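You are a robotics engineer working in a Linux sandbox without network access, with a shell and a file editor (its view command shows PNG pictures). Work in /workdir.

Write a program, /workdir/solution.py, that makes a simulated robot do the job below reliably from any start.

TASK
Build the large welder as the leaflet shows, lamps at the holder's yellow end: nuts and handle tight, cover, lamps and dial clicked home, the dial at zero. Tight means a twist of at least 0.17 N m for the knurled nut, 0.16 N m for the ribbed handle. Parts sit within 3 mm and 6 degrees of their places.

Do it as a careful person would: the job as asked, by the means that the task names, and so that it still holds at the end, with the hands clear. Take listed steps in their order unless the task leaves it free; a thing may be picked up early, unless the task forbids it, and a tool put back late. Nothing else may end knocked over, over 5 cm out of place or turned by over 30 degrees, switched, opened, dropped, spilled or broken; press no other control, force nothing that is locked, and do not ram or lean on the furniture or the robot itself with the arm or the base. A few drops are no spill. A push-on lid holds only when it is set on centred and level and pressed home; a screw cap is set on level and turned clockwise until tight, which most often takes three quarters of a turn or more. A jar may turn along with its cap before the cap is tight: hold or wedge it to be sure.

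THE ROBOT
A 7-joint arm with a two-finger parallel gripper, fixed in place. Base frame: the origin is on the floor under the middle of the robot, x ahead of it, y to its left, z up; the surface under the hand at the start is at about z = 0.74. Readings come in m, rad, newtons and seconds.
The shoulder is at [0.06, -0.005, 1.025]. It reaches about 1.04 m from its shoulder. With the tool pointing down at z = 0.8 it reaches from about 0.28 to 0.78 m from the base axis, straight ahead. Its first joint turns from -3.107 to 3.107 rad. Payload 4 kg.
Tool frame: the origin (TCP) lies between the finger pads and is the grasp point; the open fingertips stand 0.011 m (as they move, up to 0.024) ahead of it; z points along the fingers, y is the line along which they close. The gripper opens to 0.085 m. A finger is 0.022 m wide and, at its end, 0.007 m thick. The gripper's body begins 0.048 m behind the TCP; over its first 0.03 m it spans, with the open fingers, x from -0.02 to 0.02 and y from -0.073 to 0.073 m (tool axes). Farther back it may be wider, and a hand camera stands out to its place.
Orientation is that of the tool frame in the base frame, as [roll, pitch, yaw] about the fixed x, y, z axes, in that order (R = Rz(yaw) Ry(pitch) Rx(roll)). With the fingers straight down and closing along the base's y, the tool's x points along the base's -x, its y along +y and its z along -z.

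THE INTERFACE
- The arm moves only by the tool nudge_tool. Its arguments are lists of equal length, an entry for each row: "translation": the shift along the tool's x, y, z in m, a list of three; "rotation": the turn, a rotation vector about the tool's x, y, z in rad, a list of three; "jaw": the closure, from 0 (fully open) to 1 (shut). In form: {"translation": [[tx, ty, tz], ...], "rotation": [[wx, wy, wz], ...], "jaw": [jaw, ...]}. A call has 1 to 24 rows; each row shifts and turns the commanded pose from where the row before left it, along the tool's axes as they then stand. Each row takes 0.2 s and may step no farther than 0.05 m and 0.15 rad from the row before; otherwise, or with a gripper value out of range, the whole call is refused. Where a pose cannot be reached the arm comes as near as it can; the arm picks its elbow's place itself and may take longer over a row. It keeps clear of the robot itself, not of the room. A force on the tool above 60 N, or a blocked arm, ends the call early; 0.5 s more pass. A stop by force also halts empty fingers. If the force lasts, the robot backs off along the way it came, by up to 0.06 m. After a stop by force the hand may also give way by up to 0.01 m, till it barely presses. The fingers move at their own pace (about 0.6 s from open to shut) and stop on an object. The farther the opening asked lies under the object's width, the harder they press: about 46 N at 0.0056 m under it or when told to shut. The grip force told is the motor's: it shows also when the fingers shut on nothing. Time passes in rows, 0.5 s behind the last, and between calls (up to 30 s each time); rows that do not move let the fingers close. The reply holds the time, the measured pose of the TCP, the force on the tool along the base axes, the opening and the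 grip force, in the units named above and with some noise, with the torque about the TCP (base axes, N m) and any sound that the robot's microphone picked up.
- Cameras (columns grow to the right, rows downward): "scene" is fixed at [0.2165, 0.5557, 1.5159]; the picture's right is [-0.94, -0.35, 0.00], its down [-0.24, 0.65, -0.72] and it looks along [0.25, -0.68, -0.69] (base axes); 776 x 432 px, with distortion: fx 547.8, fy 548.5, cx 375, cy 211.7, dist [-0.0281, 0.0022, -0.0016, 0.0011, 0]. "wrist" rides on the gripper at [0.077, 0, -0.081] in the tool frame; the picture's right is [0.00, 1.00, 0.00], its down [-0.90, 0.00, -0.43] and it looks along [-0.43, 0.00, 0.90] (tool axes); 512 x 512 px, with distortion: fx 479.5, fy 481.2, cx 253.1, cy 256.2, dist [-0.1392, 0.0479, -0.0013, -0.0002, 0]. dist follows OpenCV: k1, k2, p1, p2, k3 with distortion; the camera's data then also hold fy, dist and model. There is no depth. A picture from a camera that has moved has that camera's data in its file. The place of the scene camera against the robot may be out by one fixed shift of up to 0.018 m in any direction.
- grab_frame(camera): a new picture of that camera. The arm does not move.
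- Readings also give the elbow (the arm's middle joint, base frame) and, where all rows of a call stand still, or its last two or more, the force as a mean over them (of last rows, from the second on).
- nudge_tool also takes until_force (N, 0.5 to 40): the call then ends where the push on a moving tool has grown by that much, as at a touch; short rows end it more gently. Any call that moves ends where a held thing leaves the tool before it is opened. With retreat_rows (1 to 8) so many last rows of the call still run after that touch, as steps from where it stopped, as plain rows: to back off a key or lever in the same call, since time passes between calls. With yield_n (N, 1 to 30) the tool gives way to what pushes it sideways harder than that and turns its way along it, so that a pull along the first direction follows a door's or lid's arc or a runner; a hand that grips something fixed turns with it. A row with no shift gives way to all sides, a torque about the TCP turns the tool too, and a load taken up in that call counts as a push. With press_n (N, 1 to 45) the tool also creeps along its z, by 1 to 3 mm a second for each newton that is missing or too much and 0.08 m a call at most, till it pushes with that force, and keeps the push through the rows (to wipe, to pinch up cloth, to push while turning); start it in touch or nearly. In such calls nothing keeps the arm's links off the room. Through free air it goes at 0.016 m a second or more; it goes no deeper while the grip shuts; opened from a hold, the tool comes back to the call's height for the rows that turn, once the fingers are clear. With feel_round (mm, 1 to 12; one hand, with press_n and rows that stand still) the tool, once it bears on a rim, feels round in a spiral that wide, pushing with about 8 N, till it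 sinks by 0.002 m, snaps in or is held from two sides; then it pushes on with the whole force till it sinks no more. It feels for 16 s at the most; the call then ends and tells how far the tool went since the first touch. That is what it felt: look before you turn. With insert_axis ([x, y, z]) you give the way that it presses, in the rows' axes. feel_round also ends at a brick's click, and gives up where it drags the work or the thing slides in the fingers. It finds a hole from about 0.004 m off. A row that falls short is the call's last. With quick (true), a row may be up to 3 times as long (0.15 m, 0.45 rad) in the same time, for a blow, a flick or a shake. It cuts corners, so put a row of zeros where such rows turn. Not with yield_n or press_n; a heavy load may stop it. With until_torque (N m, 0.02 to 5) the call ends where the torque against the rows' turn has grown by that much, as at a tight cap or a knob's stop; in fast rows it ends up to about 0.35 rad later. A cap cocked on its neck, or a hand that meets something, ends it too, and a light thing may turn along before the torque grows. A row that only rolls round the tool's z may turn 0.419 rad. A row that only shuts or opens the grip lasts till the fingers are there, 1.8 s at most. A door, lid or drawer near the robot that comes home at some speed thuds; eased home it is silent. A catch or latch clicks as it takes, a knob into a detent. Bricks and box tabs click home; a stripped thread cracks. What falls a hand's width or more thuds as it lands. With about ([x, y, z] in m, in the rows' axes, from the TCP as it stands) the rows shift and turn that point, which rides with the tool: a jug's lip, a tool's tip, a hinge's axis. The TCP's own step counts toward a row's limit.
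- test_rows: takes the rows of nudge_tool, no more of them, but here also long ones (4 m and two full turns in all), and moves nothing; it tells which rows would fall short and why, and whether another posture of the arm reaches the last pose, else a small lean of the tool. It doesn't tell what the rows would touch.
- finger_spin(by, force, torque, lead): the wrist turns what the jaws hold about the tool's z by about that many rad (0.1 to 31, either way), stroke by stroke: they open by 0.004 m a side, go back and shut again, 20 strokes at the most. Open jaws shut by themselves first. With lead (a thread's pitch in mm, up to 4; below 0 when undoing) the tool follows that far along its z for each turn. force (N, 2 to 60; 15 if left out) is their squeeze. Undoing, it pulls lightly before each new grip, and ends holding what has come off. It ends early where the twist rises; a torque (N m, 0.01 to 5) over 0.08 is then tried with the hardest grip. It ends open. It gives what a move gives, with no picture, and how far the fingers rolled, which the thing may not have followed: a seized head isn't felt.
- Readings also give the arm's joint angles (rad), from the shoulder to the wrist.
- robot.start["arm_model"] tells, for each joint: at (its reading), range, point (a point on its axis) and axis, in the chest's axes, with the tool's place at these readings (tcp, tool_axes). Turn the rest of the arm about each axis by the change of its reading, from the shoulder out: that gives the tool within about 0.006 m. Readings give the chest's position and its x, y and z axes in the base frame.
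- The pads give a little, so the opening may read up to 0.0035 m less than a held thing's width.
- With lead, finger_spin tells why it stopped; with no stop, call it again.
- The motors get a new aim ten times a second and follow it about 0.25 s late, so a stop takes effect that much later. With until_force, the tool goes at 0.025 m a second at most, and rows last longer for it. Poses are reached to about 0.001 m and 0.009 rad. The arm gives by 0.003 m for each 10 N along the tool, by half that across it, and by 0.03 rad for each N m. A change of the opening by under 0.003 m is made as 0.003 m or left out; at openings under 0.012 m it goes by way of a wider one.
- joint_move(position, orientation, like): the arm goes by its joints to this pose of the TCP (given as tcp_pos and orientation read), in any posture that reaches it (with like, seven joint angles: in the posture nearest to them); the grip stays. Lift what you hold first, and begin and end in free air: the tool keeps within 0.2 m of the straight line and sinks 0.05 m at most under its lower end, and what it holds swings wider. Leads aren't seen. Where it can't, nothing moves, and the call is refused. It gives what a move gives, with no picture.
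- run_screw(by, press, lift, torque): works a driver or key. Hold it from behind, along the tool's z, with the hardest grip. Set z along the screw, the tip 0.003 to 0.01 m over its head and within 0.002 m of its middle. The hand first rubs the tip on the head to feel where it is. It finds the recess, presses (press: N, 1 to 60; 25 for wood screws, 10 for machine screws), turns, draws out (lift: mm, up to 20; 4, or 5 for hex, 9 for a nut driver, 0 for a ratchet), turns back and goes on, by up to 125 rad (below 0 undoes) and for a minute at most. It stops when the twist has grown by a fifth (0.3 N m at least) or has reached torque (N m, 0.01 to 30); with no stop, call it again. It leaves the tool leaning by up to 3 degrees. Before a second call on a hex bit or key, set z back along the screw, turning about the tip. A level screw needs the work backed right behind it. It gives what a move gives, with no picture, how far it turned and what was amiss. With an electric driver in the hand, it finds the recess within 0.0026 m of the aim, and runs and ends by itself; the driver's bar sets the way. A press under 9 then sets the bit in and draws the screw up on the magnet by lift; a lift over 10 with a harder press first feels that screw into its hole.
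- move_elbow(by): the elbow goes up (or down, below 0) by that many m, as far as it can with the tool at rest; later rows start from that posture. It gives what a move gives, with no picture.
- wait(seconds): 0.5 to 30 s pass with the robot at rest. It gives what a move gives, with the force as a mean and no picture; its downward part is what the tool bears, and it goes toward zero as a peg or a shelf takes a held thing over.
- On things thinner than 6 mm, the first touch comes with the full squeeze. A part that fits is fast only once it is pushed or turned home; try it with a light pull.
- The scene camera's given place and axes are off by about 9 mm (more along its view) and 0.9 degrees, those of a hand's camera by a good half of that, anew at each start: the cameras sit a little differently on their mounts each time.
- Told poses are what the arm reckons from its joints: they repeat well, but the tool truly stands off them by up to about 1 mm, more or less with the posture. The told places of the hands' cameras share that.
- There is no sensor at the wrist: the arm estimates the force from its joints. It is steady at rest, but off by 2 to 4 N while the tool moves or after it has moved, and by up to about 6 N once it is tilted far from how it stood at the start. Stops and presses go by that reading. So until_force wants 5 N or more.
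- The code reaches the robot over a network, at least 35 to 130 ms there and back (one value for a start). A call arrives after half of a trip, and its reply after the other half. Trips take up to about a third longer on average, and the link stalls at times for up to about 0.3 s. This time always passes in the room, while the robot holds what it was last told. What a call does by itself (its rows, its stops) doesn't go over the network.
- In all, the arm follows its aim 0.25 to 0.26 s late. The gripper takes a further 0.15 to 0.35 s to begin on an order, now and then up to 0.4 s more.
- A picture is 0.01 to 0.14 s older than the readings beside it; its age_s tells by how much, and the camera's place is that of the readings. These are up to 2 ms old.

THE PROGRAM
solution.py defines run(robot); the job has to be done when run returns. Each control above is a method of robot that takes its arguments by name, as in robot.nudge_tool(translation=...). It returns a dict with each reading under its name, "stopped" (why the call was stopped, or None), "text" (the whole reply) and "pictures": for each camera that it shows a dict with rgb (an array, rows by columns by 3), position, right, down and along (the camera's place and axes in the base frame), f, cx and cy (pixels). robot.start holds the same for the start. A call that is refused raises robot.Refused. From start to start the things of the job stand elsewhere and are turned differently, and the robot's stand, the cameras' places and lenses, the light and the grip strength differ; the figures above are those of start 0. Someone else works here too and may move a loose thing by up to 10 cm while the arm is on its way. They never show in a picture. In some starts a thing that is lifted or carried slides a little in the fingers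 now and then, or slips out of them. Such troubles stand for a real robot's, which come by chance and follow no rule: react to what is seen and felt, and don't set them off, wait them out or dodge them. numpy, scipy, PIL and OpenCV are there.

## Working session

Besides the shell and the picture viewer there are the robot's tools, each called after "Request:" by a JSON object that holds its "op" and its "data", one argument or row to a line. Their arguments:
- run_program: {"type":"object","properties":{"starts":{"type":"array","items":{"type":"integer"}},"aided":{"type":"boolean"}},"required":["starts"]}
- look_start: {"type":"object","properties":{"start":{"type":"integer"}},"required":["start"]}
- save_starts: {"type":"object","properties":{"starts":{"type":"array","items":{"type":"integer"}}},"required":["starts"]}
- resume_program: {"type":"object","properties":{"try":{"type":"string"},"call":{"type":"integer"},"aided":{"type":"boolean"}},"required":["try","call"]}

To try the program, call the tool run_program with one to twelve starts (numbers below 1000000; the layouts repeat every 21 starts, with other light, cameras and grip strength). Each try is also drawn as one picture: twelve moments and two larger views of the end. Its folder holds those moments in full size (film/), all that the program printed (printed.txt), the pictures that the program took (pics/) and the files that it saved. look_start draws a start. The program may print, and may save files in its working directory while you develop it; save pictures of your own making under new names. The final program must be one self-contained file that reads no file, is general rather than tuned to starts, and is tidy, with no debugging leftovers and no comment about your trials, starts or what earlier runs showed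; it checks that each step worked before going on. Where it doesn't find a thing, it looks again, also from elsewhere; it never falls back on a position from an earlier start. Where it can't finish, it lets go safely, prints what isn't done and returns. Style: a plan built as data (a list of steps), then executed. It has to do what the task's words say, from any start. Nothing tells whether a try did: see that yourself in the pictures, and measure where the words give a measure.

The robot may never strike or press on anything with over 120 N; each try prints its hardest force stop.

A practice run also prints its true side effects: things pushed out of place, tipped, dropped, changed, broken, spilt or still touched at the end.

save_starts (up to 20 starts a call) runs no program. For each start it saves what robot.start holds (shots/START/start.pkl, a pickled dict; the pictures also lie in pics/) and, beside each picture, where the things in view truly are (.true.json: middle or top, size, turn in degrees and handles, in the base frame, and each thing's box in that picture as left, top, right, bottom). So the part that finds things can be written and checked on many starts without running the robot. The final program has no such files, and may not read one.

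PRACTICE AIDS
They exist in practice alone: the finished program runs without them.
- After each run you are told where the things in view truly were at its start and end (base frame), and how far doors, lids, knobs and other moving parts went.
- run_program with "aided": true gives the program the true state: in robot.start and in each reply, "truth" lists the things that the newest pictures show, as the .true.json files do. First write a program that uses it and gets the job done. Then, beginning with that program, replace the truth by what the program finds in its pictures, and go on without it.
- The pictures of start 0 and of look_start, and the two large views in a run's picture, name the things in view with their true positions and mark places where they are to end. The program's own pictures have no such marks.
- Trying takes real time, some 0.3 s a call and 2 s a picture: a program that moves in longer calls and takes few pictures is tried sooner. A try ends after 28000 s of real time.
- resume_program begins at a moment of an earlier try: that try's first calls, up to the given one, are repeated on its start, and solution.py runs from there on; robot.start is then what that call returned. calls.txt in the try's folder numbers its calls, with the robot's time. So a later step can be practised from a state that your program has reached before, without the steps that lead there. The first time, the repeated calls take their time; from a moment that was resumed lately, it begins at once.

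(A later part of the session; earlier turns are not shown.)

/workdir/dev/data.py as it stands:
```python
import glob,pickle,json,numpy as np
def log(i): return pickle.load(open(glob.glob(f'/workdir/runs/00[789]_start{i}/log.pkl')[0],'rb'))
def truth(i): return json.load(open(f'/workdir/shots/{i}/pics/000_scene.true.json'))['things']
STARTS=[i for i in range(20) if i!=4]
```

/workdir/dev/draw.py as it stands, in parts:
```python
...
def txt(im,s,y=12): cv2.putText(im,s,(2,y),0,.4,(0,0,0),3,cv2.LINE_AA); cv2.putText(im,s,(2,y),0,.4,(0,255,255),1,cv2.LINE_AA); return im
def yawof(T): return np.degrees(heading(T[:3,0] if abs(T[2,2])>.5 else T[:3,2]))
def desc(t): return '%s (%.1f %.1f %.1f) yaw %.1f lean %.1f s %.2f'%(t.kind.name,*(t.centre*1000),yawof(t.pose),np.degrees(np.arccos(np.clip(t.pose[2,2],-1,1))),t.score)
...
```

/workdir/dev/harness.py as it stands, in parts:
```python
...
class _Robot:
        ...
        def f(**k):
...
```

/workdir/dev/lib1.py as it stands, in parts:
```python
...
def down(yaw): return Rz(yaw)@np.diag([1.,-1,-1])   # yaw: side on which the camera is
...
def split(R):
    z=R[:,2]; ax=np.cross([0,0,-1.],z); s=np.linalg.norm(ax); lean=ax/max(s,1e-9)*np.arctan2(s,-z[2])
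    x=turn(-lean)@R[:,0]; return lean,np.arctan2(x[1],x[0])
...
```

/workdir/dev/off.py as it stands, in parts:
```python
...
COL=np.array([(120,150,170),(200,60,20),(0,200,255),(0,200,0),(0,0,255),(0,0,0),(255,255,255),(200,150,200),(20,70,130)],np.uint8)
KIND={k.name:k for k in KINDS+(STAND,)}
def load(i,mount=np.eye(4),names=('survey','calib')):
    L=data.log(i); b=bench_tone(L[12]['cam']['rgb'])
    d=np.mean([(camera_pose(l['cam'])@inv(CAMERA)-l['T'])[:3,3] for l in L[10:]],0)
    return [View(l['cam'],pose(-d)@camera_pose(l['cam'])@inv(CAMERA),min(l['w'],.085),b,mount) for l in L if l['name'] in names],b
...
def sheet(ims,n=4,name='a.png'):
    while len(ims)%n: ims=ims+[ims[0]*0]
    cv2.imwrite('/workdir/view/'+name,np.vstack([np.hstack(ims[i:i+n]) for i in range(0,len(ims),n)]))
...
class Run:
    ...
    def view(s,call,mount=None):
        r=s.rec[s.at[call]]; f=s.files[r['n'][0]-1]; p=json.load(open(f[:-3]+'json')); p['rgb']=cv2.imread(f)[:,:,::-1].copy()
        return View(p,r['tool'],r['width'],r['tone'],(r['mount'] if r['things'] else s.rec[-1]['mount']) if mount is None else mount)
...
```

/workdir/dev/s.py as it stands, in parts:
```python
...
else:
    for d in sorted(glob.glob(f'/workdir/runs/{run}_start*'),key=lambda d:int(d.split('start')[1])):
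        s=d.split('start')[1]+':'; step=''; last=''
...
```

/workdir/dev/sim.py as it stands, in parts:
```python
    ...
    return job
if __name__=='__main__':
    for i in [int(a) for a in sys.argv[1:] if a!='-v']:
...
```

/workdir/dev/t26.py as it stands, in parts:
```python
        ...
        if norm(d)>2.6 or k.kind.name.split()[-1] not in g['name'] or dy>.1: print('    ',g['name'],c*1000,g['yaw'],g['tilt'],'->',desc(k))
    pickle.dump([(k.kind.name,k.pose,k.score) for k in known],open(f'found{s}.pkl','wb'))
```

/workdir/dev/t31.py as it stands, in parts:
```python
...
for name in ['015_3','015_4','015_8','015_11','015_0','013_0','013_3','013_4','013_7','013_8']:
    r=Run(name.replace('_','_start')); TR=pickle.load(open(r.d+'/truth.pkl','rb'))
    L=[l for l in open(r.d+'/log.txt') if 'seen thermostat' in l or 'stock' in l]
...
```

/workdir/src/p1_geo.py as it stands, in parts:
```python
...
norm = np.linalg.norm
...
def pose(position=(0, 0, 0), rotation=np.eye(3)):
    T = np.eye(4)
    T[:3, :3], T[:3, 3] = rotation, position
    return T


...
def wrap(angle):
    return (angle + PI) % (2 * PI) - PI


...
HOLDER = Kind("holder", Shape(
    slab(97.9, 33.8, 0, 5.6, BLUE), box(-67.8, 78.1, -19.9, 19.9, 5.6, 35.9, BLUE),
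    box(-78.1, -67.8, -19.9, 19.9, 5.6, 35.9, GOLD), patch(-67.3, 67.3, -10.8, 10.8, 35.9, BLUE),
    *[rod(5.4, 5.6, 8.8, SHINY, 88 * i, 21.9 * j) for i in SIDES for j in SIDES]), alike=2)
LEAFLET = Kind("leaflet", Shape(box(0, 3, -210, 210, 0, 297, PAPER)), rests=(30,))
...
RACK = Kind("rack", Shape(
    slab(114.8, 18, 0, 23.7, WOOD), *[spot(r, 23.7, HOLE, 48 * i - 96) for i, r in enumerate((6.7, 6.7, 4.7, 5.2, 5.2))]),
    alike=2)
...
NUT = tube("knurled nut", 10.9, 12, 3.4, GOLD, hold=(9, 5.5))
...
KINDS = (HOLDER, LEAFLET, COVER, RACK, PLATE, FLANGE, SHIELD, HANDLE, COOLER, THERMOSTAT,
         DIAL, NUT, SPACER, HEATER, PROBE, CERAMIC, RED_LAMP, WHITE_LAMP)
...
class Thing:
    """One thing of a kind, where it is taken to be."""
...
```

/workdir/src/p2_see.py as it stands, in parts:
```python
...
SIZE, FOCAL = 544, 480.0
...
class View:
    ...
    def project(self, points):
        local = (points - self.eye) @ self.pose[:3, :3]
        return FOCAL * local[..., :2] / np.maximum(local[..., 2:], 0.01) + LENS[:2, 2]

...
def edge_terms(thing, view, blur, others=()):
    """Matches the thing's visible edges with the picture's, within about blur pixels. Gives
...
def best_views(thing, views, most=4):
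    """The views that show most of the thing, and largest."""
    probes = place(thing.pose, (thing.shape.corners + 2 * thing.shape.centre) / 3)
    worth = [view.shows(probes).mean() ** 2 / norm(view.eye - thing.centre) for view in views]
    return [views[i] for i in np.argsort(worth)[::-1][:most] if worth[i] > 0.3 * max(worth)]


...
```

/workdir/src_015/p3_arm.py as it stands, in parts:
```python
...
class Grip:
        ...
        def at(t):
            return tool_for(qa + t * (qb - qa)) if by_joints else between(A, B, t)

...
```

Request:
{"op": "run_program", "data": {
  "starts": [1,2,5,6,9,10,12,13,14,15,16,17],
  "aided": true
}}

```text
start 1: the program ran to its end; ended at 52 s after 46 calls; force stops 0; side effects: none; picture: runs/016_start1/film.png
truly, at the start (base frame, m): large heating plate middle [0.51, 0.014, 0.805], turned -66.0 degrees; cartridge heater middle [0.461, -0.174, 0.772], turned -113.0 degrees; cartridge heater middle [0.643, -0.261, 0.772], turned 126.0 degrees; temperature probe middle [0.52, -0.247, 0.77], turned -161.0 degrees; ceramic spacer middle [0.622, 0.088, 0.752], turned 98.0 degrees; short spacer middle [0.787, 0.138, 0.747], turned 163.0 degrees; ceramic spacer middle [0.612, 0.041, 0.752], turned 12.0 degrees; short spacer middle [0.64, -0.198, 0.747], turned -46.0 degrees; heat shield middle [0.4, -0.269, 0.747], turned 165.0 degrees; mounting flange middle [0.471, -0.454, 0.747], turned -75.0 degrees; long-spindle thermostat middle [0.712, -0.23, 0.759], turned -27.0 degrees; finned cooler middle [0.65, -0.569, 0.748], turned -10.0 degrees; knurled nut middle [0.478, -0.589, 0.746], turned 72.0 degrees; knurled nut middle [0.486, -0.668, 0.746], turned 59.0 degrees; large welder cover middle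 [0.623, -0.419, 0.76], turned -106.0 degrees; red panel lamp middle [0.643, -0.192, 0.762], turned -177.0 degrees
truly, at the end (base frame, m): large heating plate middle [0.51, 0.014, 0.805], turned -66.0 degrees; cartridge heater middle [0.461, -0.174, 0.772], turned -113.0 degrees; cartridge heater middle [0.643, -0.261, 0.772], turned 126.0 degrees; temperature probe middle [0.52, -0.247, 0.77], turned -161.0 degrees; ceramic spacer middle [0.622, 0.088, 0.752], turned 98.0 degrees; short spacer middle [0.787, 0.138, 0.747], turned 163.0 degrees; ceramic spacer middle [0.612, 0.041, 0.752], turned 12.0 degrees; short spacer middle [0.64, -0.198, 0.747], turned -46.0 degrees; heat shield middle [0.4, -0.269, 0.747], turned 165.0 degrees; mounting flange middle [0.471, -0.454, 0.747], turned -75.0 degrees; long-spindle thermostat middle [0.712, -0.23, 0.759], turned -27.0 degrees; knurled nut middle [0.478, -0.589, 0.746], turned 72.0 degrees; knurled nut middle [0.486, -0.668, 0.746], turned 59.0 degrees; large welder cover middle [0.623, -0.419, 0.76], turned -106.0 degrees; red panel lamp middle [0.643, -0.192, 0.762], turned -177.0 degrees; white panel lamp middle [0.675, -0.136, 0.766], turned -90.0 degrees

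start 2: the program ran to its end; ended at 57 s after 46 calls; force stops 0; side effects: none; picture: runs/016_start2/film.png
truly, at the start (base frame, m): large heating plate middle [0.652, 0.112, 0.805], turned -97.0 degrees; cartridge heater middle [0.439, 0.001, 0.772], turned -133.0 degrees; cartridge heater middle [0.56, 0.283, 0.772], turned 108.0 degrees; temperature probe middle [0.761, -0.171, 0.764], turned 70.0 degrees; ceramic spacer middle [0.666, -0.076, 0.752], turned -6.0 degrees; short spacer middle [0.586, 0.06, 0.747], turned -109.0 degrees; ceramic spacer middle [0.41, 0.052, 0.752], turned -142.0 degrees; short spacer middle [0.865, 0.223, 0.747], turned -90.0 degrees; heat shield middle [0.524, 0.028, 0.747], turned -99.0 degrees; mounting flange middle [0.469, -0.323, 0.747], turned -145.0 degrees; long-spindle thermostat middle [0.349, -0.415, 0.759], turned 134.0 degrees; finned cooler middle [0.747, -0.472, 0.748], turned -65.0 degrees; knurled nut middle [0.512, -0.505, 0.746], turned 40.0 degrees; knurled nut middle [0.583, -0.529, 0.746], turned 20.0 degrees; large welder cover middle [0.669, -0.312, 0.76], turned -104.0 degrees; red panel lamp middle [0.725, 0.012, 0.766], turned -90.0 degrees
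truly, at the end (base frame, m): large heating plate middle [0.652, 0.112, 0.805], turned -97.0 degrees; cartridge heater middle [0.439, 0.001, 0.772], turned -133.0 degrees; cartridge heater middle [0.56, 0.283, 0.772], turned 108.0 degrees; temperature probe middle [0.761, -0.171, 0.764], turned 70.0 degrees; ceramic spacer middle [0.666, -0.076, 0.752], turned -6.0 degrees; short spacer middle [0.586, 0.06, 0.747], turned -109.0 degrees; ceramic spacer middle [0.41, 0.052, 0.752], turned -142.0 degrees; heat shield middle [0.524, 0.028, 0.747], turned -99.0 degrees; mounting flange middle [0.469, -0.323, 0.747], turned -145.0 degrees; long-spindle thermostat middle [0.349, -0.415, 0.759], turned 134.0 degrees; finned cooler middle [0.747, -0.472, 0.748], turned -65.0 degrees; knurled nut middle [0.512, -0.505, 0.746], turned 40.0 degrees; knurled nut middle [0.583, -0.529, 0.746], turned 20.0 degrees; large welder cover middle [0.669, -0.312, 0.76], turned -104.0 degrees; red panel lamp middle [0.725, 0.012, 0.766], turned -90.0 degrees; white panel lamp middle [0.777, -0.074, 0.748], turned -28.0 degrees

start 5: the program ran to its end; ended at 55 s after 46 calls; force stops 0; side effects: none; picture: runs/016_start5/film.png
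truly, at the start (base frame, m): large heating plate middle [0.511, 0.002, 0.805], turned -96.0 degrees; cartridge heater middle [0.629, -0.28, 0.772], turned 68.0 degrees; cartridge heater middle [0.71, -0.06, 0.772], turned 60.0 degrees; temperature probe middle [0.519, -0.253, 0.77], turned 84.0 degrees; ceramic spacer middle [0.756, 0.188, 0.752], turned 15.0 degrees; short spacer middle [0.797, 0.03, 0.747], turned 140.0 degrees; ceramic spacer middle [0.656, 0.17, 0.752], turned -38.0 degrees; short spacer middle [0.681, -0.221, 0.747], turned -55.0 degrees; heat shield middle [0.407, 0.09, 0.747], turned -50.0 degrees; mounting flange middle [0.614, -0.674, 0.747], turned -15.0 degrees; long-spindle thermostat middle [0.523, -0.361, 0.759], turned -173.0 degrees; finned cooler middle [0.437, -0.119, 0.748], turned -126.0 degrees; knurled nut middle [0.362, -0.378, 0.746], turned -132.0 degrees; knurled nut middle [0.501, -0.509, 0.746], turned 147.0 degrees; large welder cover middle [0.657, -0.396, 0.76], turned 178.0 degrees; red panel lamp middle [0.711, -0.007, 0.748], turned 49.0 degrees
truly, at the end (base frame, m): large heating plate middle [0.511, 0.002, 0.805], turned -96.0 degrees; cartridge heater middle [0.629, -0.28, 0.772], turned 68.0 degrees; cartridge heater middle [0.71, -0.06, 0.772], turned 60.0 degrees; temperature probe middle [0.519, -0.253, 0.77], turned 84.0 degrees; ceramic spacer middle [0.656, 0.17, 0.752], turned -38.0 degrees; short spacer middle [0.681, -0.221, 0.747], turned -55.0 degrees; heat shield middle [0.407, 0.09, 0.747], turned -50.0 degrees; mounting flange middle [0.614, -0.674, 0.747], turned -15.0 degrees; long-spindle thermostat middle [0.523, -0.361, 0.759], turned -173.0 degrees; finned cooler middle [0.437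, -0.119, 0.748], turned -126.0 degrees; knurled nut middle [0.362, -0.378, 0.746], turned -132.0 degrees; knurled nut middle [0.501, -0.509, 0.746], turned 147.0 degrees; large welder cover middle [0.657, -0.396, 0.76], turned 178.0 degrees; red panel lamp middle [0.711, -0.007, 0.748], turned 49.0 degrees; white panel lamp middle [0.744, -0.141, 0.748], turned 104.0 degrees; heat dial middle [0.622, -0.483, 0.748], turned -81.0 degrees

start 6: the program ran to its end; ended at 53 s after 46 calls; force stops 0; side effects: none; picture: runs/016_start6/film.png
truly, at the start (base frame, m): large heating plate middle [0.534, 0.123, 0.805], turned -114.0 degrees; cartridge heater middle [0.649, 0.243, 0.772], turned -178.0 degrees; cartridge heater middle [0.62, -0.189, 0.772], turned 103.0 degrees; temperature probe middle [0.48, -0.145, 0.764], turned 33.0 degrees; ceramic spacer middle [0.584, 0.268, 0.752], turned 38.0 degrees; short spacer middle [0.623, -0.123, 0.747], turned 18.0 degrees; ceramic spacer middle [0.557, 0.005, 0.752], turned -1.0 degrees; short spacer middle [0.612, 0.031, 0.747], turned -136.0 degrees; heat shield middle [0.366, 0.139, 0.747], turned 123.0 degrees; mounting flange middle [0.402, -0.582, 0.747], turned -128.0 degrees; long-spindle thermostat middle [0.683, -0.172, 0.759], turned 118.0 degrees; finned cooler middle [0.481, -0.265, 0.748], turned -132.0 degrees; knurled nut middle [0.443, -0.383, 0.746], turned 54.0 degrees; knurled nut middle [0.376, -0.357, 0.746], turned 168.0 degrees; large welder cover middle [0.61, -0.389, 0.76], turned -51.0 degrees; red panel lamp middle [0.733, 0.062, 0.748], turned 148.0 degrees
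truly, at the end (base frame, m): large heating plate middle [0.534, 0.123, 0.805], turned -114.0 degrees; cartridge heater middle [0.649, 0.243, 0.772], turned -178.0 degrees; cartridge heater middle [0.62, -0.189, 0.772], turned 103.0 degrees; temperature probe middle [0.48, -0.145, 0.764], turned 33.0 degrees; ceramic spacer middle [0.584, 0.268, 0.752], turned 38.0 degrees; short spacer middle [0.623, -0.123, 0.747], turned 18.0 degrees; ceramic spacer middle [0.557, 0.005, 0.752], turned -1.0 degrees; short spacer middle [0.612, 0.031, 0.747], turned -136.0 degrees; heat shield middle [0.366, 0.139, 0.747], turned 123.0 degrees; mounting flange middle [0.402, -0.582, 0.747], turned -128.0 degrees; long-spindle thermostat middle [0.683, -0.172, 0.759], turned 118.0 degrees; finned cooler middle [0.481, -0.265, 0.748], turned -132.0 degrees; knurled nut middle [0.443, -0.383, 0.746], turned 54.0 degrees; knurled nut middle [0.376, -0.357, 0.746], turned 168.0 degrees; large welder cover middle [0.61, -0.389, 0.76], turned -51.0 degrees; red panel lamp middle [0.733, 0.062, 0.748], turned 148.0 degrees

start 9: the program ran to its end; ended at 54 s after 46 calls; force stops 0; side effects: none; picture: runs/016_start9/film.png
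truly, at the start (base frame, m): large heating plate middle [0.623, 0.115, 0.805], turned -104.0 degrees; cartridge heater middle [0.527, 0.118, 0.772], turned -44.0 degrees; cartridge heater middle [0.782, 0.119, 0.772], turned 21.0 degrees; temperature probe middle [0.523, 0.164, 0.764], turned 47.0 degrees; ceramic spacer middle [0.765, 0.018, 0.752], turned -63.0 degrees; short spacer middle [0.658, -0.003, 0.747], turned -18.0 degrees; ceramic spacer middle [0.479, 0.052, 0.752], turned -106.0 degrees; short spacer middle [0.775, -0.024, 0.747], turned -78.0 degrees; heat shield middle [0.475, -0.159, 0.747], turned -137.0 degrees; mounting flange middle [0.741, -0.245, 0.747], turned -96.0 degrees; long-spindle thermostat middle [0.671, -0.12, 0.759], turned 106.0 degrees; finned cooler middle [0.657, -0.202, 0.748], turned -95.0 degrees; knurled nut middle [0.524, -0.54, 0.746], turned -137.0 degrees; knurled nut middle [0.68, -0.375, 0.746], turned -10.0 degrees; large welder cover middle [0.612, -0.365, 0.76], turned -84.0 degrees; red panel lamp middle [0.686, 0.036, 0.748], turned 89.0 degrees
truly, at the end (base frame, m): large heating plate middle [0.623, 0.115, 0.805], turned -104.0 degrees; cartridge heater middle [0.527, 0.118, 0.772], turned -44.0 degrees; cartridge heater middle [0.782, 0.119, 0.772], turned 21.0 degrees; temperature probe middle [0.523, 0.164, 0.764], turned 47.0 degrees; ceramic spacer middle [0.765, 0.018, 0.752], turned -63.0 degrees; short spacer middle [0.658, -0.003, 0.747], turned -18.0 degrees; ceramic spacer middle [0.479, 0.052, 0.752], turned -106.0 degrees; short spacer middle [0.775, -0.024, 0.747], turned -78.0 degrees; heat shield middle [0.475, -0.159, 0.747], turned -137.0 degrees; mounting flange middle [0.741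, -0.245, 0.747], turned -96.0 degrees; long-spindle thermostat middle [0.671, -0.12, 0.759], turned 106.0 degrees; finned cooler middle [0.657, -0.202, 0.748], turned -95.0 degrees; knurled nut middle [0.524, -0.54, 0.746], turned -137.0 degrees; knurled nut middle [0.68, -0.375, 0.746], turned -10.0 degrees; large welder cover middle [0.612, -0.365, 0.76], turned -84.0 degrees; red panel lamp middle [0.686, 0.036, 0.748], turned 89.0 degrees

start 10: the program ran to its end; ended at 54 s after 46 calls; force stops 0; side effects: none; picture: runs/016_start10/film.png
truly, at the start (base frame, m): large heating plate middle [0.581, 0.064, 0.805], turned -91.0 degrees; cartridge heater middle [0.636, -0.089, 0.772], turned -35.0 degrees; cartridge heater middle [0.578, 0.248, 0.772], turned 63.0 degrees; temperature probe middle [0.449, 0.163, 0.764], turned 100.0 degrees; ceramic spacer middle [0.674, 0.218, 0.752], turned 150.0 degrees; short spacer middle [0.627, 0.072, 0.747], turned 3.0 degrees; ceramic spacer middle [0.735, 0.224, 0.752], turned -90.0 degrees; short spacer middle [0.793, 0.144, 0.747], turned -25.0 degrees; heat shield middle [0.468, 0.055, 0.747], turned -42.0 degrees; mounting flange middle [0.391, -0.294, 0.747], turned 56.0 degrees; long-spindle thermostat middle [0.425, -0.166, 0.759], turned -63.0 degrees; finned cooler middle [0.866, -0.475, 0.748], turned 54.0 degrees; knurled nut middle [0.486, -0.54, 0.746], turned 161.0 degrees; knurled nut middle [0.519, -0.319, 0.746], turned 78.0 degrees; large welder cover middle [0.63, -0.283, 0.76], turned -125.0 degrees; red panel lamp middle [0.648, 0.003, 0.748], turned -98.0 degrees
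truly, at the end (base frame, m): large heating plate middle [0.581, 0.064, 0.805], turned -91.0 degrees; cartridge heater middle [0.636, -0.089, 0.772], turned -35.0 degrees; cartridge heater middle [0.578, 0.248, 0.772], turned 63.0 degrees; temperature probe middle [0.449, 0.163, 0.764], turned 100.0 degrees; ceramic spacer middle [0.674, 0.218, 0.752], turned 150.0 degrees; short spacer middle [0.627, 0.072, 0.747], turned 3.0 degrees; ceramic spacer middle [0.735, 0.224, 0.752], turned -90.0 degrees; heat shield middle [0.468, 0.055, 0.747], turned -42.0 degrees; mounting flange middle [0.391, -0.294, 0.747], turned 56.0 degrees; long-spindle thermostat middle [0.425, -0.166, 0.759], turned -63.0 degrees; finned cooler middle [0.866, -0.475, 0.748], turned 54.0 degrees; knurled nut middle [0.486, -0.54, 0.746], turned 161.0 degrees; knurled nut middle [0.519, -0.319, 0.746], turned 78.0 degrees; large welder cover middle [0.63, -0.283, 0.76], turned -125.0 degrees; red panel lamp middle [0.648, 0.003, 0.748], turned -98.0 degrees; white panel lamp middle [0.714, -0.019, 0.748], turned 175.0 degrees

start 12: the program ran to its end; ended at 53 s after 46 calls; force stops 0; side effects: none; picture: runs/016_start12/film.png
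truly, at the start (base frame, m): large heating plate middle [0.611, -0.035, 0.805], turned -76.0 degrees; cartridge heater middle [0.733, 0.113, 0.772], turned 78.0 degrees; cartridge heater middle [0.583, 0.086, 0.772], turned -150.0 degrees; temperature probe middle [0.686, -0.207, 0.764], turned -7.0 degrees; ceramic spacer middle [0.534, -0.024, 0.752], turned -31.0 degrees; short spacer middle [0.768, 0.007, 0.747], turned -147.0 degrees; ceramic spacer middle [0.779, -0.086, 0.752], turned 176.0 degrees; short spacer middle [0.532, -0.147, 0.747], turned -180.0 degrees; heat shield middle [0.473, 0.13, 0.747], turned -126.0 degrees; mounting flange middle [0.423, -0.176, 0.747], turned -44.0 degrees; long-spindle thermostat middle [0.718, -0.276, 0.759], turned 101.0 degrees; finned cooler middle [0.396, -0.499, 0.748], turned 59.0 degrees; knurled nut middle [0.493, -0.614, 0.746], turned 175.0 degrees; knurled nut middle [0.449, -0.574, 0.746], turned -62.0 degrees; large welder cover middle [0.611, -0.455, 0.76], turned -52.0 degrees; red panel lamp middle [0.689, -0.061, 0.748], turned 166.0 degrees
truly, at the end (base frame, m): large heating plate middle [0.611, -0.035, 0.805], turned -76.0 degrees; cartridge heater middle [0.733, 0.113, 0.772], turned 78.0 degrees; cartridge heater middle [0.583, 0.086, 0.772], turned -150.0 degrees; temperature probe middle [0.686, -0.207, 0.764], turned -7.0 degrees; ceramic spacer middle [0.534, -0.024, 0.752], turned -31.0 degrees; short spacer middle [0.768, 0.007, 0.747], turned -147.0 degrees; ceramic spacer middle [0.779, -0.086, 0.752], turned 176.0 degrees; short spacer middle [0.532, -0.147, 0.747], turned -180.0 degrees; heat shield middle [0.473, 0.13, 0.747], turned -126.0 degrees; mounting flange middle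 [0.423, -0.176, 0.747], turned -44.0 degrees; long-spindle thermostat middle [0.718, -0.276, 0.759], turned 101.0 degrees; finned cooler middle [0.396, -0.499, 0.748], turned 59.0 degrees; knurled nut middle [0.493, -0.614, 0.746], turned 175.0 degrees; knurled nut middle [0.449, -0.574, 0.746], turned -62.0 degrees; large welder cover middle [0.611, -0.455, 0.76], turned -52.0 degrees; red panel lamp middle [0.689, -0.061, 0.748], turned 166.0 degrees

start 13: the program ran to its end; ended at 52 s after 46 calls; force stops 0; side effects: none; picture: runs/016_start13/film.png
truly, at the start (base frame, m): large heating plate middle [0.578, 0.137, 0.805], turned -80.0 degrees; cartridge heater middle [0.498, 0.258, 0.772], turned -141.0 degrees; cartridge heater middle [0.702, -0.107, 0.772], turned 159.0 degrees; temperature probe middle [0.485, 0.2, 0.764], turned 172.0 degrees; ceramic spacer middle [0.461, 0.037, 0.752], turned 70.0 degrees; short spacer middle [0.522, 0.202, 0.747], turned 174.0 degrees; ceramic spacer middle [0.646, 0.159, 0.752], turned -80.0 degrees; short spacer middle [0.645, -0.1, 0.747], turned 141.0 degrees; heat shield middle [0.408, -0.074, 0.747], turned -70.0 degrees; mounting flange middle [0.491, -0.547, 0.747], turned 164.0 degrees; long-spindle thermostat middle [0.645, -0.487, 0.759], turned -58.0 degrees; finned cooler middle [0.402, -0.236, 0.748], turned 132.0 degrees; knurled nut middle [0.407, -0.383, 0.746], turned -2.0 degrees; knurled nut middle [0.514, -0.349, 0.746], turned 147.0 degrees; large welder cover middle [0.62, -0.223, 0.76], turned -93.0 degrees; red panel lamp middle [0.633, 0.071, 0.748], turned -72.0 degrees
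truly, at the end (base frame, m): large heating plate middle [0.578, 0.137, 0.805], turned -80.0 degrees; cartridge heater middle [0.498, 0.258, 0.772], turned -141.0 degrees; cartridge heater middle [0.702, -0.107, 0.772], turned 159.0 degrees; temperature probe middle [0.485, 0.2, 0.764], turned 172.0 degrees; ceramic spacer middle [0.461, 0.037, 0.752], turned 70.0 degrees; short spacer middle [0.522, 0.202, 0.747], turned 174.0 degrees; ceramic spacer middle [0.646, 0.159, 0.752], turned -80.0 degrees; short spacer middle [0.645, -0.1, 0.747], turned 141.0 degrees; heat shield middle [0.408, -0.074, 0.747], turned -70.0 degrees; mounting flange middle [0.491, -0.547, 0.747], turned 164.0 degrees; long-spindle thermostat middle [0.645, -0.487, 0.759], turned -58.0 degrees; finned cooler middle [0.402, -0.236, 0.748], turned 132.0 degrees; knurled nut middle [0.407, -0.383, 0.746], turned -2.0 degrees; knurled nut middle [0.514, -0.349, 0.746], turned 147.0 degrees; large welder cover middle [0.62, -0.223, 0.76], turned -93.0 degrees; red panel lamp middle [0.633, 0.071, 0.748], turned -72.0 degrees

start 14: the program ran to its end; ended at 53 s after 46 calls; force stops 0; side effects: none; picture: runs/016_start14/film.png
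truly, at the start (base frame, m): large heating plate middle [0.578, 0.087, 0.805], turned -85.0 degrees; cartridge heater middle [0.364, 0.213, 0.772], turned 36.0 degrees; cartridge heater middle [0.778, 0.1, 0.772], turned -79.0 degrees; temperature probe middle [0.682, 0.268, 0.764], turned 55.0 degrees; ceramic spacer middle [0.635, 0.213, 0.752], turned -81.0 degrees; short spacer middle [0.455, 0.119, 0.747], turned -94.0 degrees; ceramic spacer middle [0.427, 0.254, 0.752], turned -7.0 degrees; short spacer middle [0.523, 0.193, 0.747], turned -168.0 degrees; heat shield middle [0.432, -0.02, 0.747], turned -124.0 degrees; mounting flange middle [0.447, -0.277, 0.747], turned -48.0 degrees; long-spindle thermostat middle [0.461, -0.123, 0.759], turned 7.0 degrees; finned cooler middle [0.338, -0.451, 0.748], turned 89.0 degrees; knurled nut middle [0.544, -0.575, 0.746], turned 119.0 degrees; knurled nut middle [0.41, -0.477, 0.746], turned 21.0 degrees; large welder cover middle [0.664, -0.34, 0.76], turned 98.0 degrees; red panel lamp middle [0.637, 0.028, 0.748], turned -93.0 degrees
truly, at the end (base frame, m): large heating plate middle [0.578, 0.087, 0.805], turned -85.0 degrees; cartridge heater middle [0.364, 0.213, 0.772], turned 36.0 degrees; cartridge heater middle [0.778, 0.1, 0.772], turned -79.0 degrees; temperature probe middle [0.682, 0.268, 0.764], turned 55.0 degrees; ceramic spacer middle [0.635, 0.213, 0.752], turned -81.0 degrees; short spacer middle [0.455, 0.119, 0.747], turned -94.0 degrees; ceramic spacer middle [0.427, 0.254, 0.752], turned -7.0 degrees; short spacer middle [0.523, 0.193, 0.747], turned -168.0 degrees; heat shield middle [0.432, -0.02, 0.747], turned -124.0 degrees; mounting flange middle [0.447, -0.277, 0.747],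 turned -48.0 degrees; long-spindle thermostat middle [0.461, -0.123, 0.759], turned 7.0 degrees; finned cooler middle [0.338, -0.451, 0.748], turned 89.0 degrees; knurled nut middle [0.544, -0.575, 0.746], turned 119.0 degrees; knurled nut middle [0.41, -0.477, 0.746], turned 21.0 degrees; large welder cover middle [0.664, -0.34, 0.76], turned 98.0 degrees; red panel lamp middle [0.637, 0.028, 0.748], turned -93.0 degrees

start 15: the program ran to its end; ended at 53 s after 46 calls; force stops 0; side effects: none; picture: runs/016_start15/film.png
truly, at the start (base frame, m): large heating plate middle [0.515, 0.083, 0.805], turned -58.0 degrees; cartridge heater middle [0.721, 0.282, 0.772], turned -142.0 degrees; cartridge heater middle [0.611, 0.021, 0.772], turned 179.0 degrees; temperature probe middle [0.566, -0.015, 0.764], turned 140.0 degrees; ceramic spacer middle [0.79, 0.165, 0.752], turned 65.0 degrees; short spacer middle [0.605, 0.14, 0.747], turned 176.0 degrees; ceramic spacer middle [0.545, 0.292, 0.752], turned 172.0 degrees; short spacer middle [0.593, 0.23, 0.747], turned 126.0 degrees; heat shield middle [0.44, -0.044, 0.747], turned 3.0 degrees; mounting flange middle [0.401, -0.353, 0.747], turned 86.0 degrees; long-spindle thermostat middle [0.444, -0.159, 0.759], turned -161.0 degrees; finned cooler middle [0.664, -0.134, 0.748], turned 46.0 degrees; knurled nut middle [0.377, -0.511, 0.746], turned -78.0 degrees; knurled nut middle [0.588, -0.493, 0.746], turned -152.0 degrees; large welder cover middle [0.649, -0.26, 0.76], turned -81.0 degrees; red panel lamp middle [0.58, 0.131, 0.752], turned 159.0 degrees
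truly, at the end (base frame, m): large heating plate middle [0.515, 0.083, 0.805], turned -58.0 degrees; cartridge heater middle [0.721, 0.282, 0.772], turned -142.0 degrees; cartridge heater middle [0.611, 0.021, 0.772], turned 179.0 degrees; temperature probe middle [0.566, -0.015, 0.764], turned 140.0 degrees; ceramic spacer middle [0.79, 0.165, 0.752], turned 65.0 degrees; short spacer middle [0.605, 0.14, 0.747], turned 176.0 degrees; ceramic spacer middle [0.545, 0.292, 0.752], turned 172.0 degrees; short spacer middle [0.593, 0.23, 0.747], turned 126.0 degrees; heat shield middle [0.44, -0.044, 0.747], turned 3.0 degrees; mounting flange middle [0.401, -0.353, 0.747], turned 86.0 degrees; long-spindle thermostat middle [0.444, -0.159, 0.759], turned -161.0 degrees; finned cooler middle [0.664, -0.134, 0.748], turned 46.0 degrees; knurled nut middle [0.377, -0.511, 0.746], turned -78.0 degrees; knurled nut middle [0.588, -0.493, 0.746], turned -152.0 degrees; large welder cover middle [0.649, -0.26, 0.76], turned -81.0 degrees; red panel lamp middle [0.58, 0.131, 0.752], turned 159.0 degrees

start 16: the program ran to its end; ended at 54 s after 46 calls; force stops 0; side effects: none; picture: runs/016_start16/film.png
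truly, at the start (base frame, m): large heating plate middle [0.534, 0.009, 0.805], turned -90.0 degrees; cartridge heater middle [0.705, -0.104, 0.772], turned 163.0 degrees; cartridge heater middle [0.617, -0.203, 0.772], turned 66.0 degrees; temperature probe middle [0.609, -0.259, 0.764], turned -178.0 degrees; ceramic spacer middle [0.539, -0.108, 0.752], turned 89.0 degrees; short spacer middle [0.631, -0.028, 0.747], turned 94.0 degrees; ceramic spacer middle [0.39, -0.156, 0.752], turned -28.0 degrees; short spacer middle [0.612, 0.067, 0.747], turned 10.0 degrees; heat shield middle [0.411, -0.284, 0.747], turned 37.0 degrees; mounting flange middle [0.435, -0.448, 0.747], turned -26.0 degrees; long-spindle thermostat middle [0.69, -0.239, 0.759], turned 75.0 degrees; finned cooler middle [0.683, -0.32, 0.748], turned 82.0 degrees; knurled nut middle [0.374, -0.556, 0.746], turned -87.0 degrees; large welder cover middle [0.592, -0.458, 0.76], turned -72.0 degrees; red panel lamp middle [0.742, -0.063, 0.748], turned -76.0 degrees; white panel lamp middle [0.706, -0.148, 0.748], turned 56.0 degrees
truly, at the end (base frame, m): large heating plate middle [0.534, 0.009, 0.805], turned -90.0 degrees; cartridge heater middle [0.705, -0.104, 0.772], turned 163.0 degrees; cartridge heater middle [0.617, -0.203, 0.772], turned 66.0 degrees; temperature probe middle [0.609, -0.259, 0.764], turned -178.0 degrees; ceramic spacer middle [0.539, -0.108, 0.752], turned 89.0 degrees; short spacer middle [0.631, -0.028, 0.747], turned 94.0 degrees; ceramic spacer middle [0.39, -0.156, 0.752], turned -28.0 degrees; short spacer middle [0.612, 0.067, 0.747], turned 10.0 degrees; heat shield middle [0.411, -0.284, 0.747], turned 37.0 degrees; mounting flange middle [0.435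, -0.448, 0.747], turned -26.0 degrees; long-spindle thermostat middle [0.69, -0.239, 0.759], turned 75.0 degrees; finned cooler middle [0.683, -0.32, 0.748], turned 82.0 degrees; knurled nut middle [0.374, -0.556, 0.746], turned -87.0 degrees; knurled nut middle [0.671, -0.591, 0.746], turned 126.0 degrees; large welder cover middle [0.592, -0.458, 0.76], turned -72.0 degrees; red panel lamp middle [0.742, -0.063, 0.748], turned -76.0 degrees

start 17: the program ran to its end; ended at 56 s after 46 calls; force stops 0; side effects: none; picture: runs/016_start17/film.png
truly, at the start (base frame, m): large heating plate middle [0.665, -0.002, 0.805], turned -89.0 degrees; cartridge heater middle [0.67, 0.129, 0.772], turned -159.0 degrees; cartridge heater middle [0.817, 0.099, 0.772], turned -44.0 degrees; temperature probe middle [0.472, 0.011, 0.764], turned -73.0 degrees; ceramic spacer middle [0.522, -0.061, 0.752], turned -41.0 degrees; short spacer middle [0.761, -0.15, 0.747], turned -45.0 degrees; ceramic spacer middle [0.573, 0.04, 0.752], turned 131.0 degrees; short spacer middle [0.729, 0.174, 0.747], turned -81.0 degrees; heat shield middle [0.478, -0.232, 0.747], turned -88.0 degrees; mounting flange middle [0.467, -0.476, 0.747], turned -75.0 degrees; long-spindle thermostat middle [0.369, -0.288, 0.759], turned 130.0 degrees; finned cooler middle [0.712, -0.214, 0.748], turned 78.0 degrees; knurled nut middle [0.584, -0.472, 0.746], turned -18.0 degrees; knurled nut middle [0.591, -0.556, 0.746], turned -4.0 degrees; large welder cover middle [0.722, -0.343, 0.76], turned -117.0 degrees; red panel lamp middle [0.725, -0.038, 0.766], turned -90.0 degrees
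truly, at the end (base frame, m): large heating plate middle [0.665, -0.002, 0.805], turned -89.0 degrees; cartridge heater middle [0.67, 0.129, 0.772], turned -159.0 degrees; temperature probe middle [0.472, 0.011, 0.764], turned -73.0 degrees; ceramic spacer middle [0.522, -0.061, 0.752], turned -41.0 degrees; short spacer middle [0.761, -0.15, 0.747], turned -45.0 degrees; ceramic spacer middle [0.573, 0.04, 0.752], turned 131.0 degrees; heat shield middle [0.478, -0.232, 0.747], turned -88.0 degrees; mounting flange middle [0.467, -0.476, 0.747], turned -75.0 degrees; long-spindle thermostat middle [0.369, -0.288, 0.759], turned 130.0 degrees; finned cooler middle [0.712, -0.214, 0.748], turned 78.0 degrees; knurled nut middle [0.584, -0.472, 0.746], turned -18.0 degrees; knurled nut middle [0.591, -0.556, 0.746], turned -4.0 degrees; large welder cover middle [0.722, -0.343, 0.76], turned -117.0 degrees; red panel lamp middle [0.725, -0.038, 0.766], turned -90.0 degrees; white panel lamp middle [0.689, -0.107, 0.748], turned 177.0 degrees; heat dial middle [0.877, -0.442, 0.748], turned -8.0 degrees
```

Request:
{"op": "run_program", "data": {
  "starts": [18,19],
  "aided": true
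}}

```text
start 18: the program ran to its end; ended at 56 s after 46 calls; force stops 0; side effects: none; picture: runs/017_start18/film.png
truly, at the start (base frame, m): large heating plate middle [0.614, 0.115, 0.805], turned -105.0 degrees; cartridge heater middle [0.713, 0.212, 0.772], turned -97.0 degrees; cartridge heater middle [0.575, -0.058, 0.778], turned 121.0 degrees; temperature probe middle [0.792, -0.12, 0.764], turned -48.0 degrees; ceramic spacer middle [0.879, 0.283, 0.752], turned -113.0 degrees; short spacer middle [0.769, -0.163, 0.747], turned 39.0 degrees; ceramic spacer middle [0.827, 0.158, 0.752], turned 171.0 degrees; short spacer middle [0.791, -0.002, 0.747], turned -12.0 degrees; heat shield middle [0.475, -0.002, 0.747], turned 175.0 degrees; mounting flange middle [0.434, -0.247, 0.747], turned -165.0 degrees; long-spindle thermostat middle [0.496, -0.1, 0.759], turned -174.0 degrees; finned cooler middle [0.734, -0.113, 0.748], turned -158.0 degrees; knurled nut middle [0.522, -0.365, 0.746], turned 123.0 degrees; knurled nut middle [0.587, -0.387, 0.746], turned 14.0 degrees; large welder cover middle [0.666, -0.264, 0.76], turned -125.0 degrees; red panel lamp middle [0.681, 0.112, 0.748], turned -49.0 degrees
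truly, at the end (base frame, m): large heating plate middle [0.614, 0.115, 0.805], turned -105.0 degrees; cartridge heater middle [0.713, 0.212, 0.772], turned -97.0 degrees; cartridge heater middle [0.575, -0.058, 0.778], turned 121.0 degrees; temperature probe middle [0.792, -0.12, 0.764], turned -48.0 degrees; ceramic spacer middle [0.879, 0.283, 0.752], turned -113.0 degrees; short spacer middle [0.769, -0.163, 0.747], turned 39.0 degrees; ceramic spacer middle [0.827, 0.158, 0.752], turned 171.0 degrees; heat shield middle [0.475, -0.002, 0.747], turned 175.0 degrees; mounting flange middle [0.434, -0.247, 0.747], turned -165.0 degrees; long-spindle thermostat middle [0.496, -0.1, 0.759], turned -174.0 degrees; finned cooler middle [0.734, -0.113, 0.748], turned -158.0 degrees; knurled nut middle [0.522, -0.365, 0.746], turned 123.0 degrees; knurled nut middle [0.587, -0.387, 0.746], turned 14.0 degrees; large welder cover middle [0.666, -0.264, 0.76], turned -125.0 degrees; red panel lamp middle [0.681, 0.112, 0.748], turned -49.0 degrees; white panel lamp middle [0.691, 0.026, 0.748], turned 149.0 degrees

start 19: the program ran to its end; ended at 54 s after 46 calls; force stops 0; side effects: none; picture: runs/017_start19/film.png
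truly, at the start (base frame, m): large heating plate middle [0.617, 0.1, 0.805], turned -114.0 degrees; cartridge heater middle [0.703, 0.252, 0.772], turned -71.0 degrees; cartridge heater middle [0.68, -0.146, 0.772], turned -93.0 degrees; temperature probe middle [0.501, -0.113, 0.764], turned 141.0 degrees; ceramic spacer middle [0.781, 0.111, 0.752], turned 89.0 degrees; short spacer middle [0.507, 0.015, 0.747], turned -138.0 degrees; ceramic spacer middle [0.535, 0.076, 0.752], turned -156.0 degrees; short spacer middle [0.76, 0.304, 0.747], turned -64.0 degrees; heat shield middle [0.373, 0.021, 0.747], turned -84.0 degrees; mounting flange middle [0.439, -0.192, 0.747], turned -90.0 degrees; long-spindle thermostat middle [0.744, -0.148, 0.759], turned 143.0 degrees; finned cooler middle [0.75, -0.306, 0.748], turned 29.0 degrees; knurled nut middle [0.454, -0.438, 0.746], turned -76.0 degrees; knurled nut middle [0.423, -0.51, 0.746], turned -34.0 degrees; large welder cover middle [0.56, -0.311, 0.76], turned 64.0 degrees; red panel lamp middle [0.756, -0.008, 0.748], turned -167.0 degrees
truly, at the end (base frame, m): large heating plate middle [0.617, 0.1, 0.805], turned -114.0 degrees; cartridge heater middle [0.703, 0.252, 0.772], turned -71.0 degrees; cartridge heater middle [0.68, -0.146, 0.772], turned -93.0 degrees; temperature probe middle [0.501, -0.113, 0.764], turned 141.0 degrees; ceramic spacer middle [0.781, 0.111, 0.752], turned 89.0 degrees; short spacer middle [0.507, 0.015, 0.747], turned -138.0 degrees; ceramic spacer middle [0.535, 0.076, 0.752], turned -156.0 degrees; short spacer middle [0.76, 0.304, 0.747], turned -64.0 degrees; heat shield middle [0.373, 0.021, 0.747], turned -84.0 degrees; mounting flange middle [0.439, -0.192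, 0.747], turned -90.0 degrees; long-spindle thermostat middle [0.744, -0.148, 0.759], turned 143.0 degrees; finned cooler middle [0.75, -0.306, 0.748], turned 29.0 degrees; knurled nut middle [0.454, -0.438, 0.746], turned -76.0 degrees; knurled nut middle [0.423, -0.51, 0.746], turned -34.0 degrees; large welder cover middle [0.56, -0.311, 0.76], turned 64.0 degrees; red panel lamp middle [0.756, -0.008, 0.748], turned -167.0 degrees
```

```bash
cd /workdir; rm dev/survey_only; ls runs | grep -E "^01[67]" | tr '\n' ' '
```

```text
016_start1 016_start10 016_start12 016_start13 016_start14 016_start15 016_start16 016_start17 016_start2 016_start5 016_start6 016_start9 017_start18 017_start19 
```

```bash
cd /workdir/dev; export OMP_NUM_THREADS=1 OPENBLAS_NUM_THREADS=1
cat > cmp.py <<'E'
from off import *
def kind_of(n):
    for k in KINDS:
        if all(w in n for w in k.name.split()): return k
def alltruth(d,upto=46):
    out=[]
    for c,tr in pickle.load(open(d+'/truth.pkl','rb')):
        for g in tr:
            if c<=upto and not any(h['name']==g['name'] and norm(np.subtract(h['centre'],g['centre']))<.005 for h in out): out.append(g)
    return out
def compare(name,known,d):
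    miss=[k.name for k in KINDS if sum(t.kind is k for t in known)<k.count]
    print(name,'MISS',miss,' '.join('%s %.2f'%(t.kind.name[:7],t.score) for t in known[1:] if 0<t.score<.53))
    for g in alltruth(d):
        kk=kind_of(g['name'])
        if kk in (None,LEAFLET,HOLDER,RACK): continue
        c=np.array(g['centre']); k=min(known,key=lambda k:norm(k.centre-c)+(k.kind is not kk)*.02); dd=(k.centre-c)*1000
        dy=abs(wrap(np.radians(g['yaw']-yawof(k.pose))*max(1,k.kind.same)))*(k.kind.same>0)
        if norm(dd)>2.8 or k.kind is not kk or dy>.1 or abs(g['tilt']-np.degrees(np.arccos(np.clip(k.pose[2,2],-1,1))))>8: print('    ',g['name'],c*1000,g['yaw'],g['tilt'],'->',desc(k))
if __name__=='__main__':
  for run in sys.argv[1:]:
    for d in sorted(glob.glob(f'/workdir/runs/{run}_start*'),key=lambda d:int(d.split('start')[1])):
        s=int(d.split('start')[1]); f=min(glob.glob(d+'/state_*.pkl'),key=lambda f:int(f.split('_')[-1][:-4]))
        known=[Thing(KIND[n],T,sc) for n,T,sc,lo in pickle.load(open(f,'rb'))['things']]
        compare(s,known,d)
        if s<20: pickle.dump([(k.kind.name,k.pose,k.score) for k in known],open(f'found{s}.pkl','wb'))
E
python3 cmp.py 016 017 | cut -c1-170
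```

```text
1 MISS [] red lam 0.52 short s 0.36
     short spacer [ 640. -198.  747.] -46.0 0 -> red lamp (644.0 -193.1 761.2) yaw -63.9 lean 90.0 s 0.52
2 MISS [] 
     red panel lamp [725.  12. 766.] -90.0 0 -> red lamp (724.5 8.5 758.4) yaw 0.0 lean 0.0 s 0.70
5 MISS [] 
6 MISS [] 
9 MISS [] 
     cartridge heater [527. 118. 772.] -44.0 0 -> temperature probe (522.7 163.8 765.1) yaw 0.0 lean 0.0 s 0.64
10 MISS [] 
12 MISS [] 
13 MISS [] cooler 0.50
     finned cooler [ 402. -236.  748.] 132.0 0 -> cooler (408.1 -243.3 747.2) yaw 42.6 lean 0.0 s 0.50
14 MISS [] tempera 0.52
     cartridge heater [364. 213. 772.] 36.0 0 -> ceramic spacer (426.8 253.3 751.7) yaw 0.0 lean 0.0 s 0.65
15 MISS ['red lamp'] 
     ceramic spacer [790. 165. 752.] 65.0 0 -> ceramic spacer (787.2 165.8 751.7) yaw 0.0 lean 0.0 s 0.74
     red panel lamp [580. 131. 752.] 159.0 180 -> short spacer (603.0 140.6 746.9) yaw 0.0 lean 0.0 s 0.67
16 MISS [] ceramic 0.52
17 MISS [] 
18 MISS [] 
19 MISS [] 
```

```bash
cd /workdir/dev; export OMP_NUM_THREADS=1 OPENBLAS_NUM_THREADS=1; for s in 9 14; do grep -o "cartridge heater ([^;]*;" ../runs/016_start$s/log.txt; done; cat > at.py <<'E'
# at.py run x y z [half_mm] [n]: crops of the survey views that show a point
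from off import *
ims=[]
for it in sys.argv[1:]:
    name,x,y,z,h=it.split(','); r=Run(name.replace('_','_start')); p=np.array([x,y,z],float)/1000
    f=min(glob.glob(r.d+'/state_*.pkl'),key=lambda f:int(f.split('_')[-1][:-4])); S=pickle.load(open(f,'rb')); T=[Thing(KIND[n],P,sc) for n,P,sc,lo in S['things']]
    V=[r.view(q['n'][1],S['mount']) for q in r.rec[:22]]; V=best_views(Thing(NUT,pose(p)),V,2); V=(V*2)[:2]
    for v in V:
        cx,cy=v.project(p); k=150/(float(h)/1000*FOCAL/norm(p-v.eye)); M=np.array([[k,0,150-k*cx],[0,k,150-k*cy]])
        im=cv2.warpAffine(v.rgb[:,:,::-1],M,(300,300),flags=cv2.INTER_CUBIC); im=(255*(im/255.)**.7).astype(np.uint8)
        for t in T:
            if norm(t.centre-p)<.1:
                for q in (v.project(edge_terms(t,v,1)[0])-(cx,cy))*k+150: cv2.circle(im,(int(q[0]*16),int(q[1]*16)),7,(255,0,255),-1,cv2.LINE_AA,4)
        ims+= [txt(im,name)]
    ims.append(cv2.warpAffine(COL[v.labels],M,(300,300),flags=cv2.INTER_NEAREST))
sheet(ims,6)
E
python3 at.py 016_9,527,118,772,50 016_14,364,213,772,50 016_13,402,-236,748,50 016_15,580,131,752,40 016_2,725,12,766,40 016_1,643,-192,762,40
```

```text
cartridge heater (782.6 119.4 773.1) yaw 0.0 lean 0.0 s 0.72;
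cartridge heater (964.7 -362.5 747.9) yaw -2.8 lean 90.0 s 0.62;
cartridge heater (877.8 -409.3 747.9) yaw -4.3 lean 90.0 s 0.66;
cartridge heater (777.6 99.6 773.1) yaw 0.0 lean 0.0 s 0.62;
```

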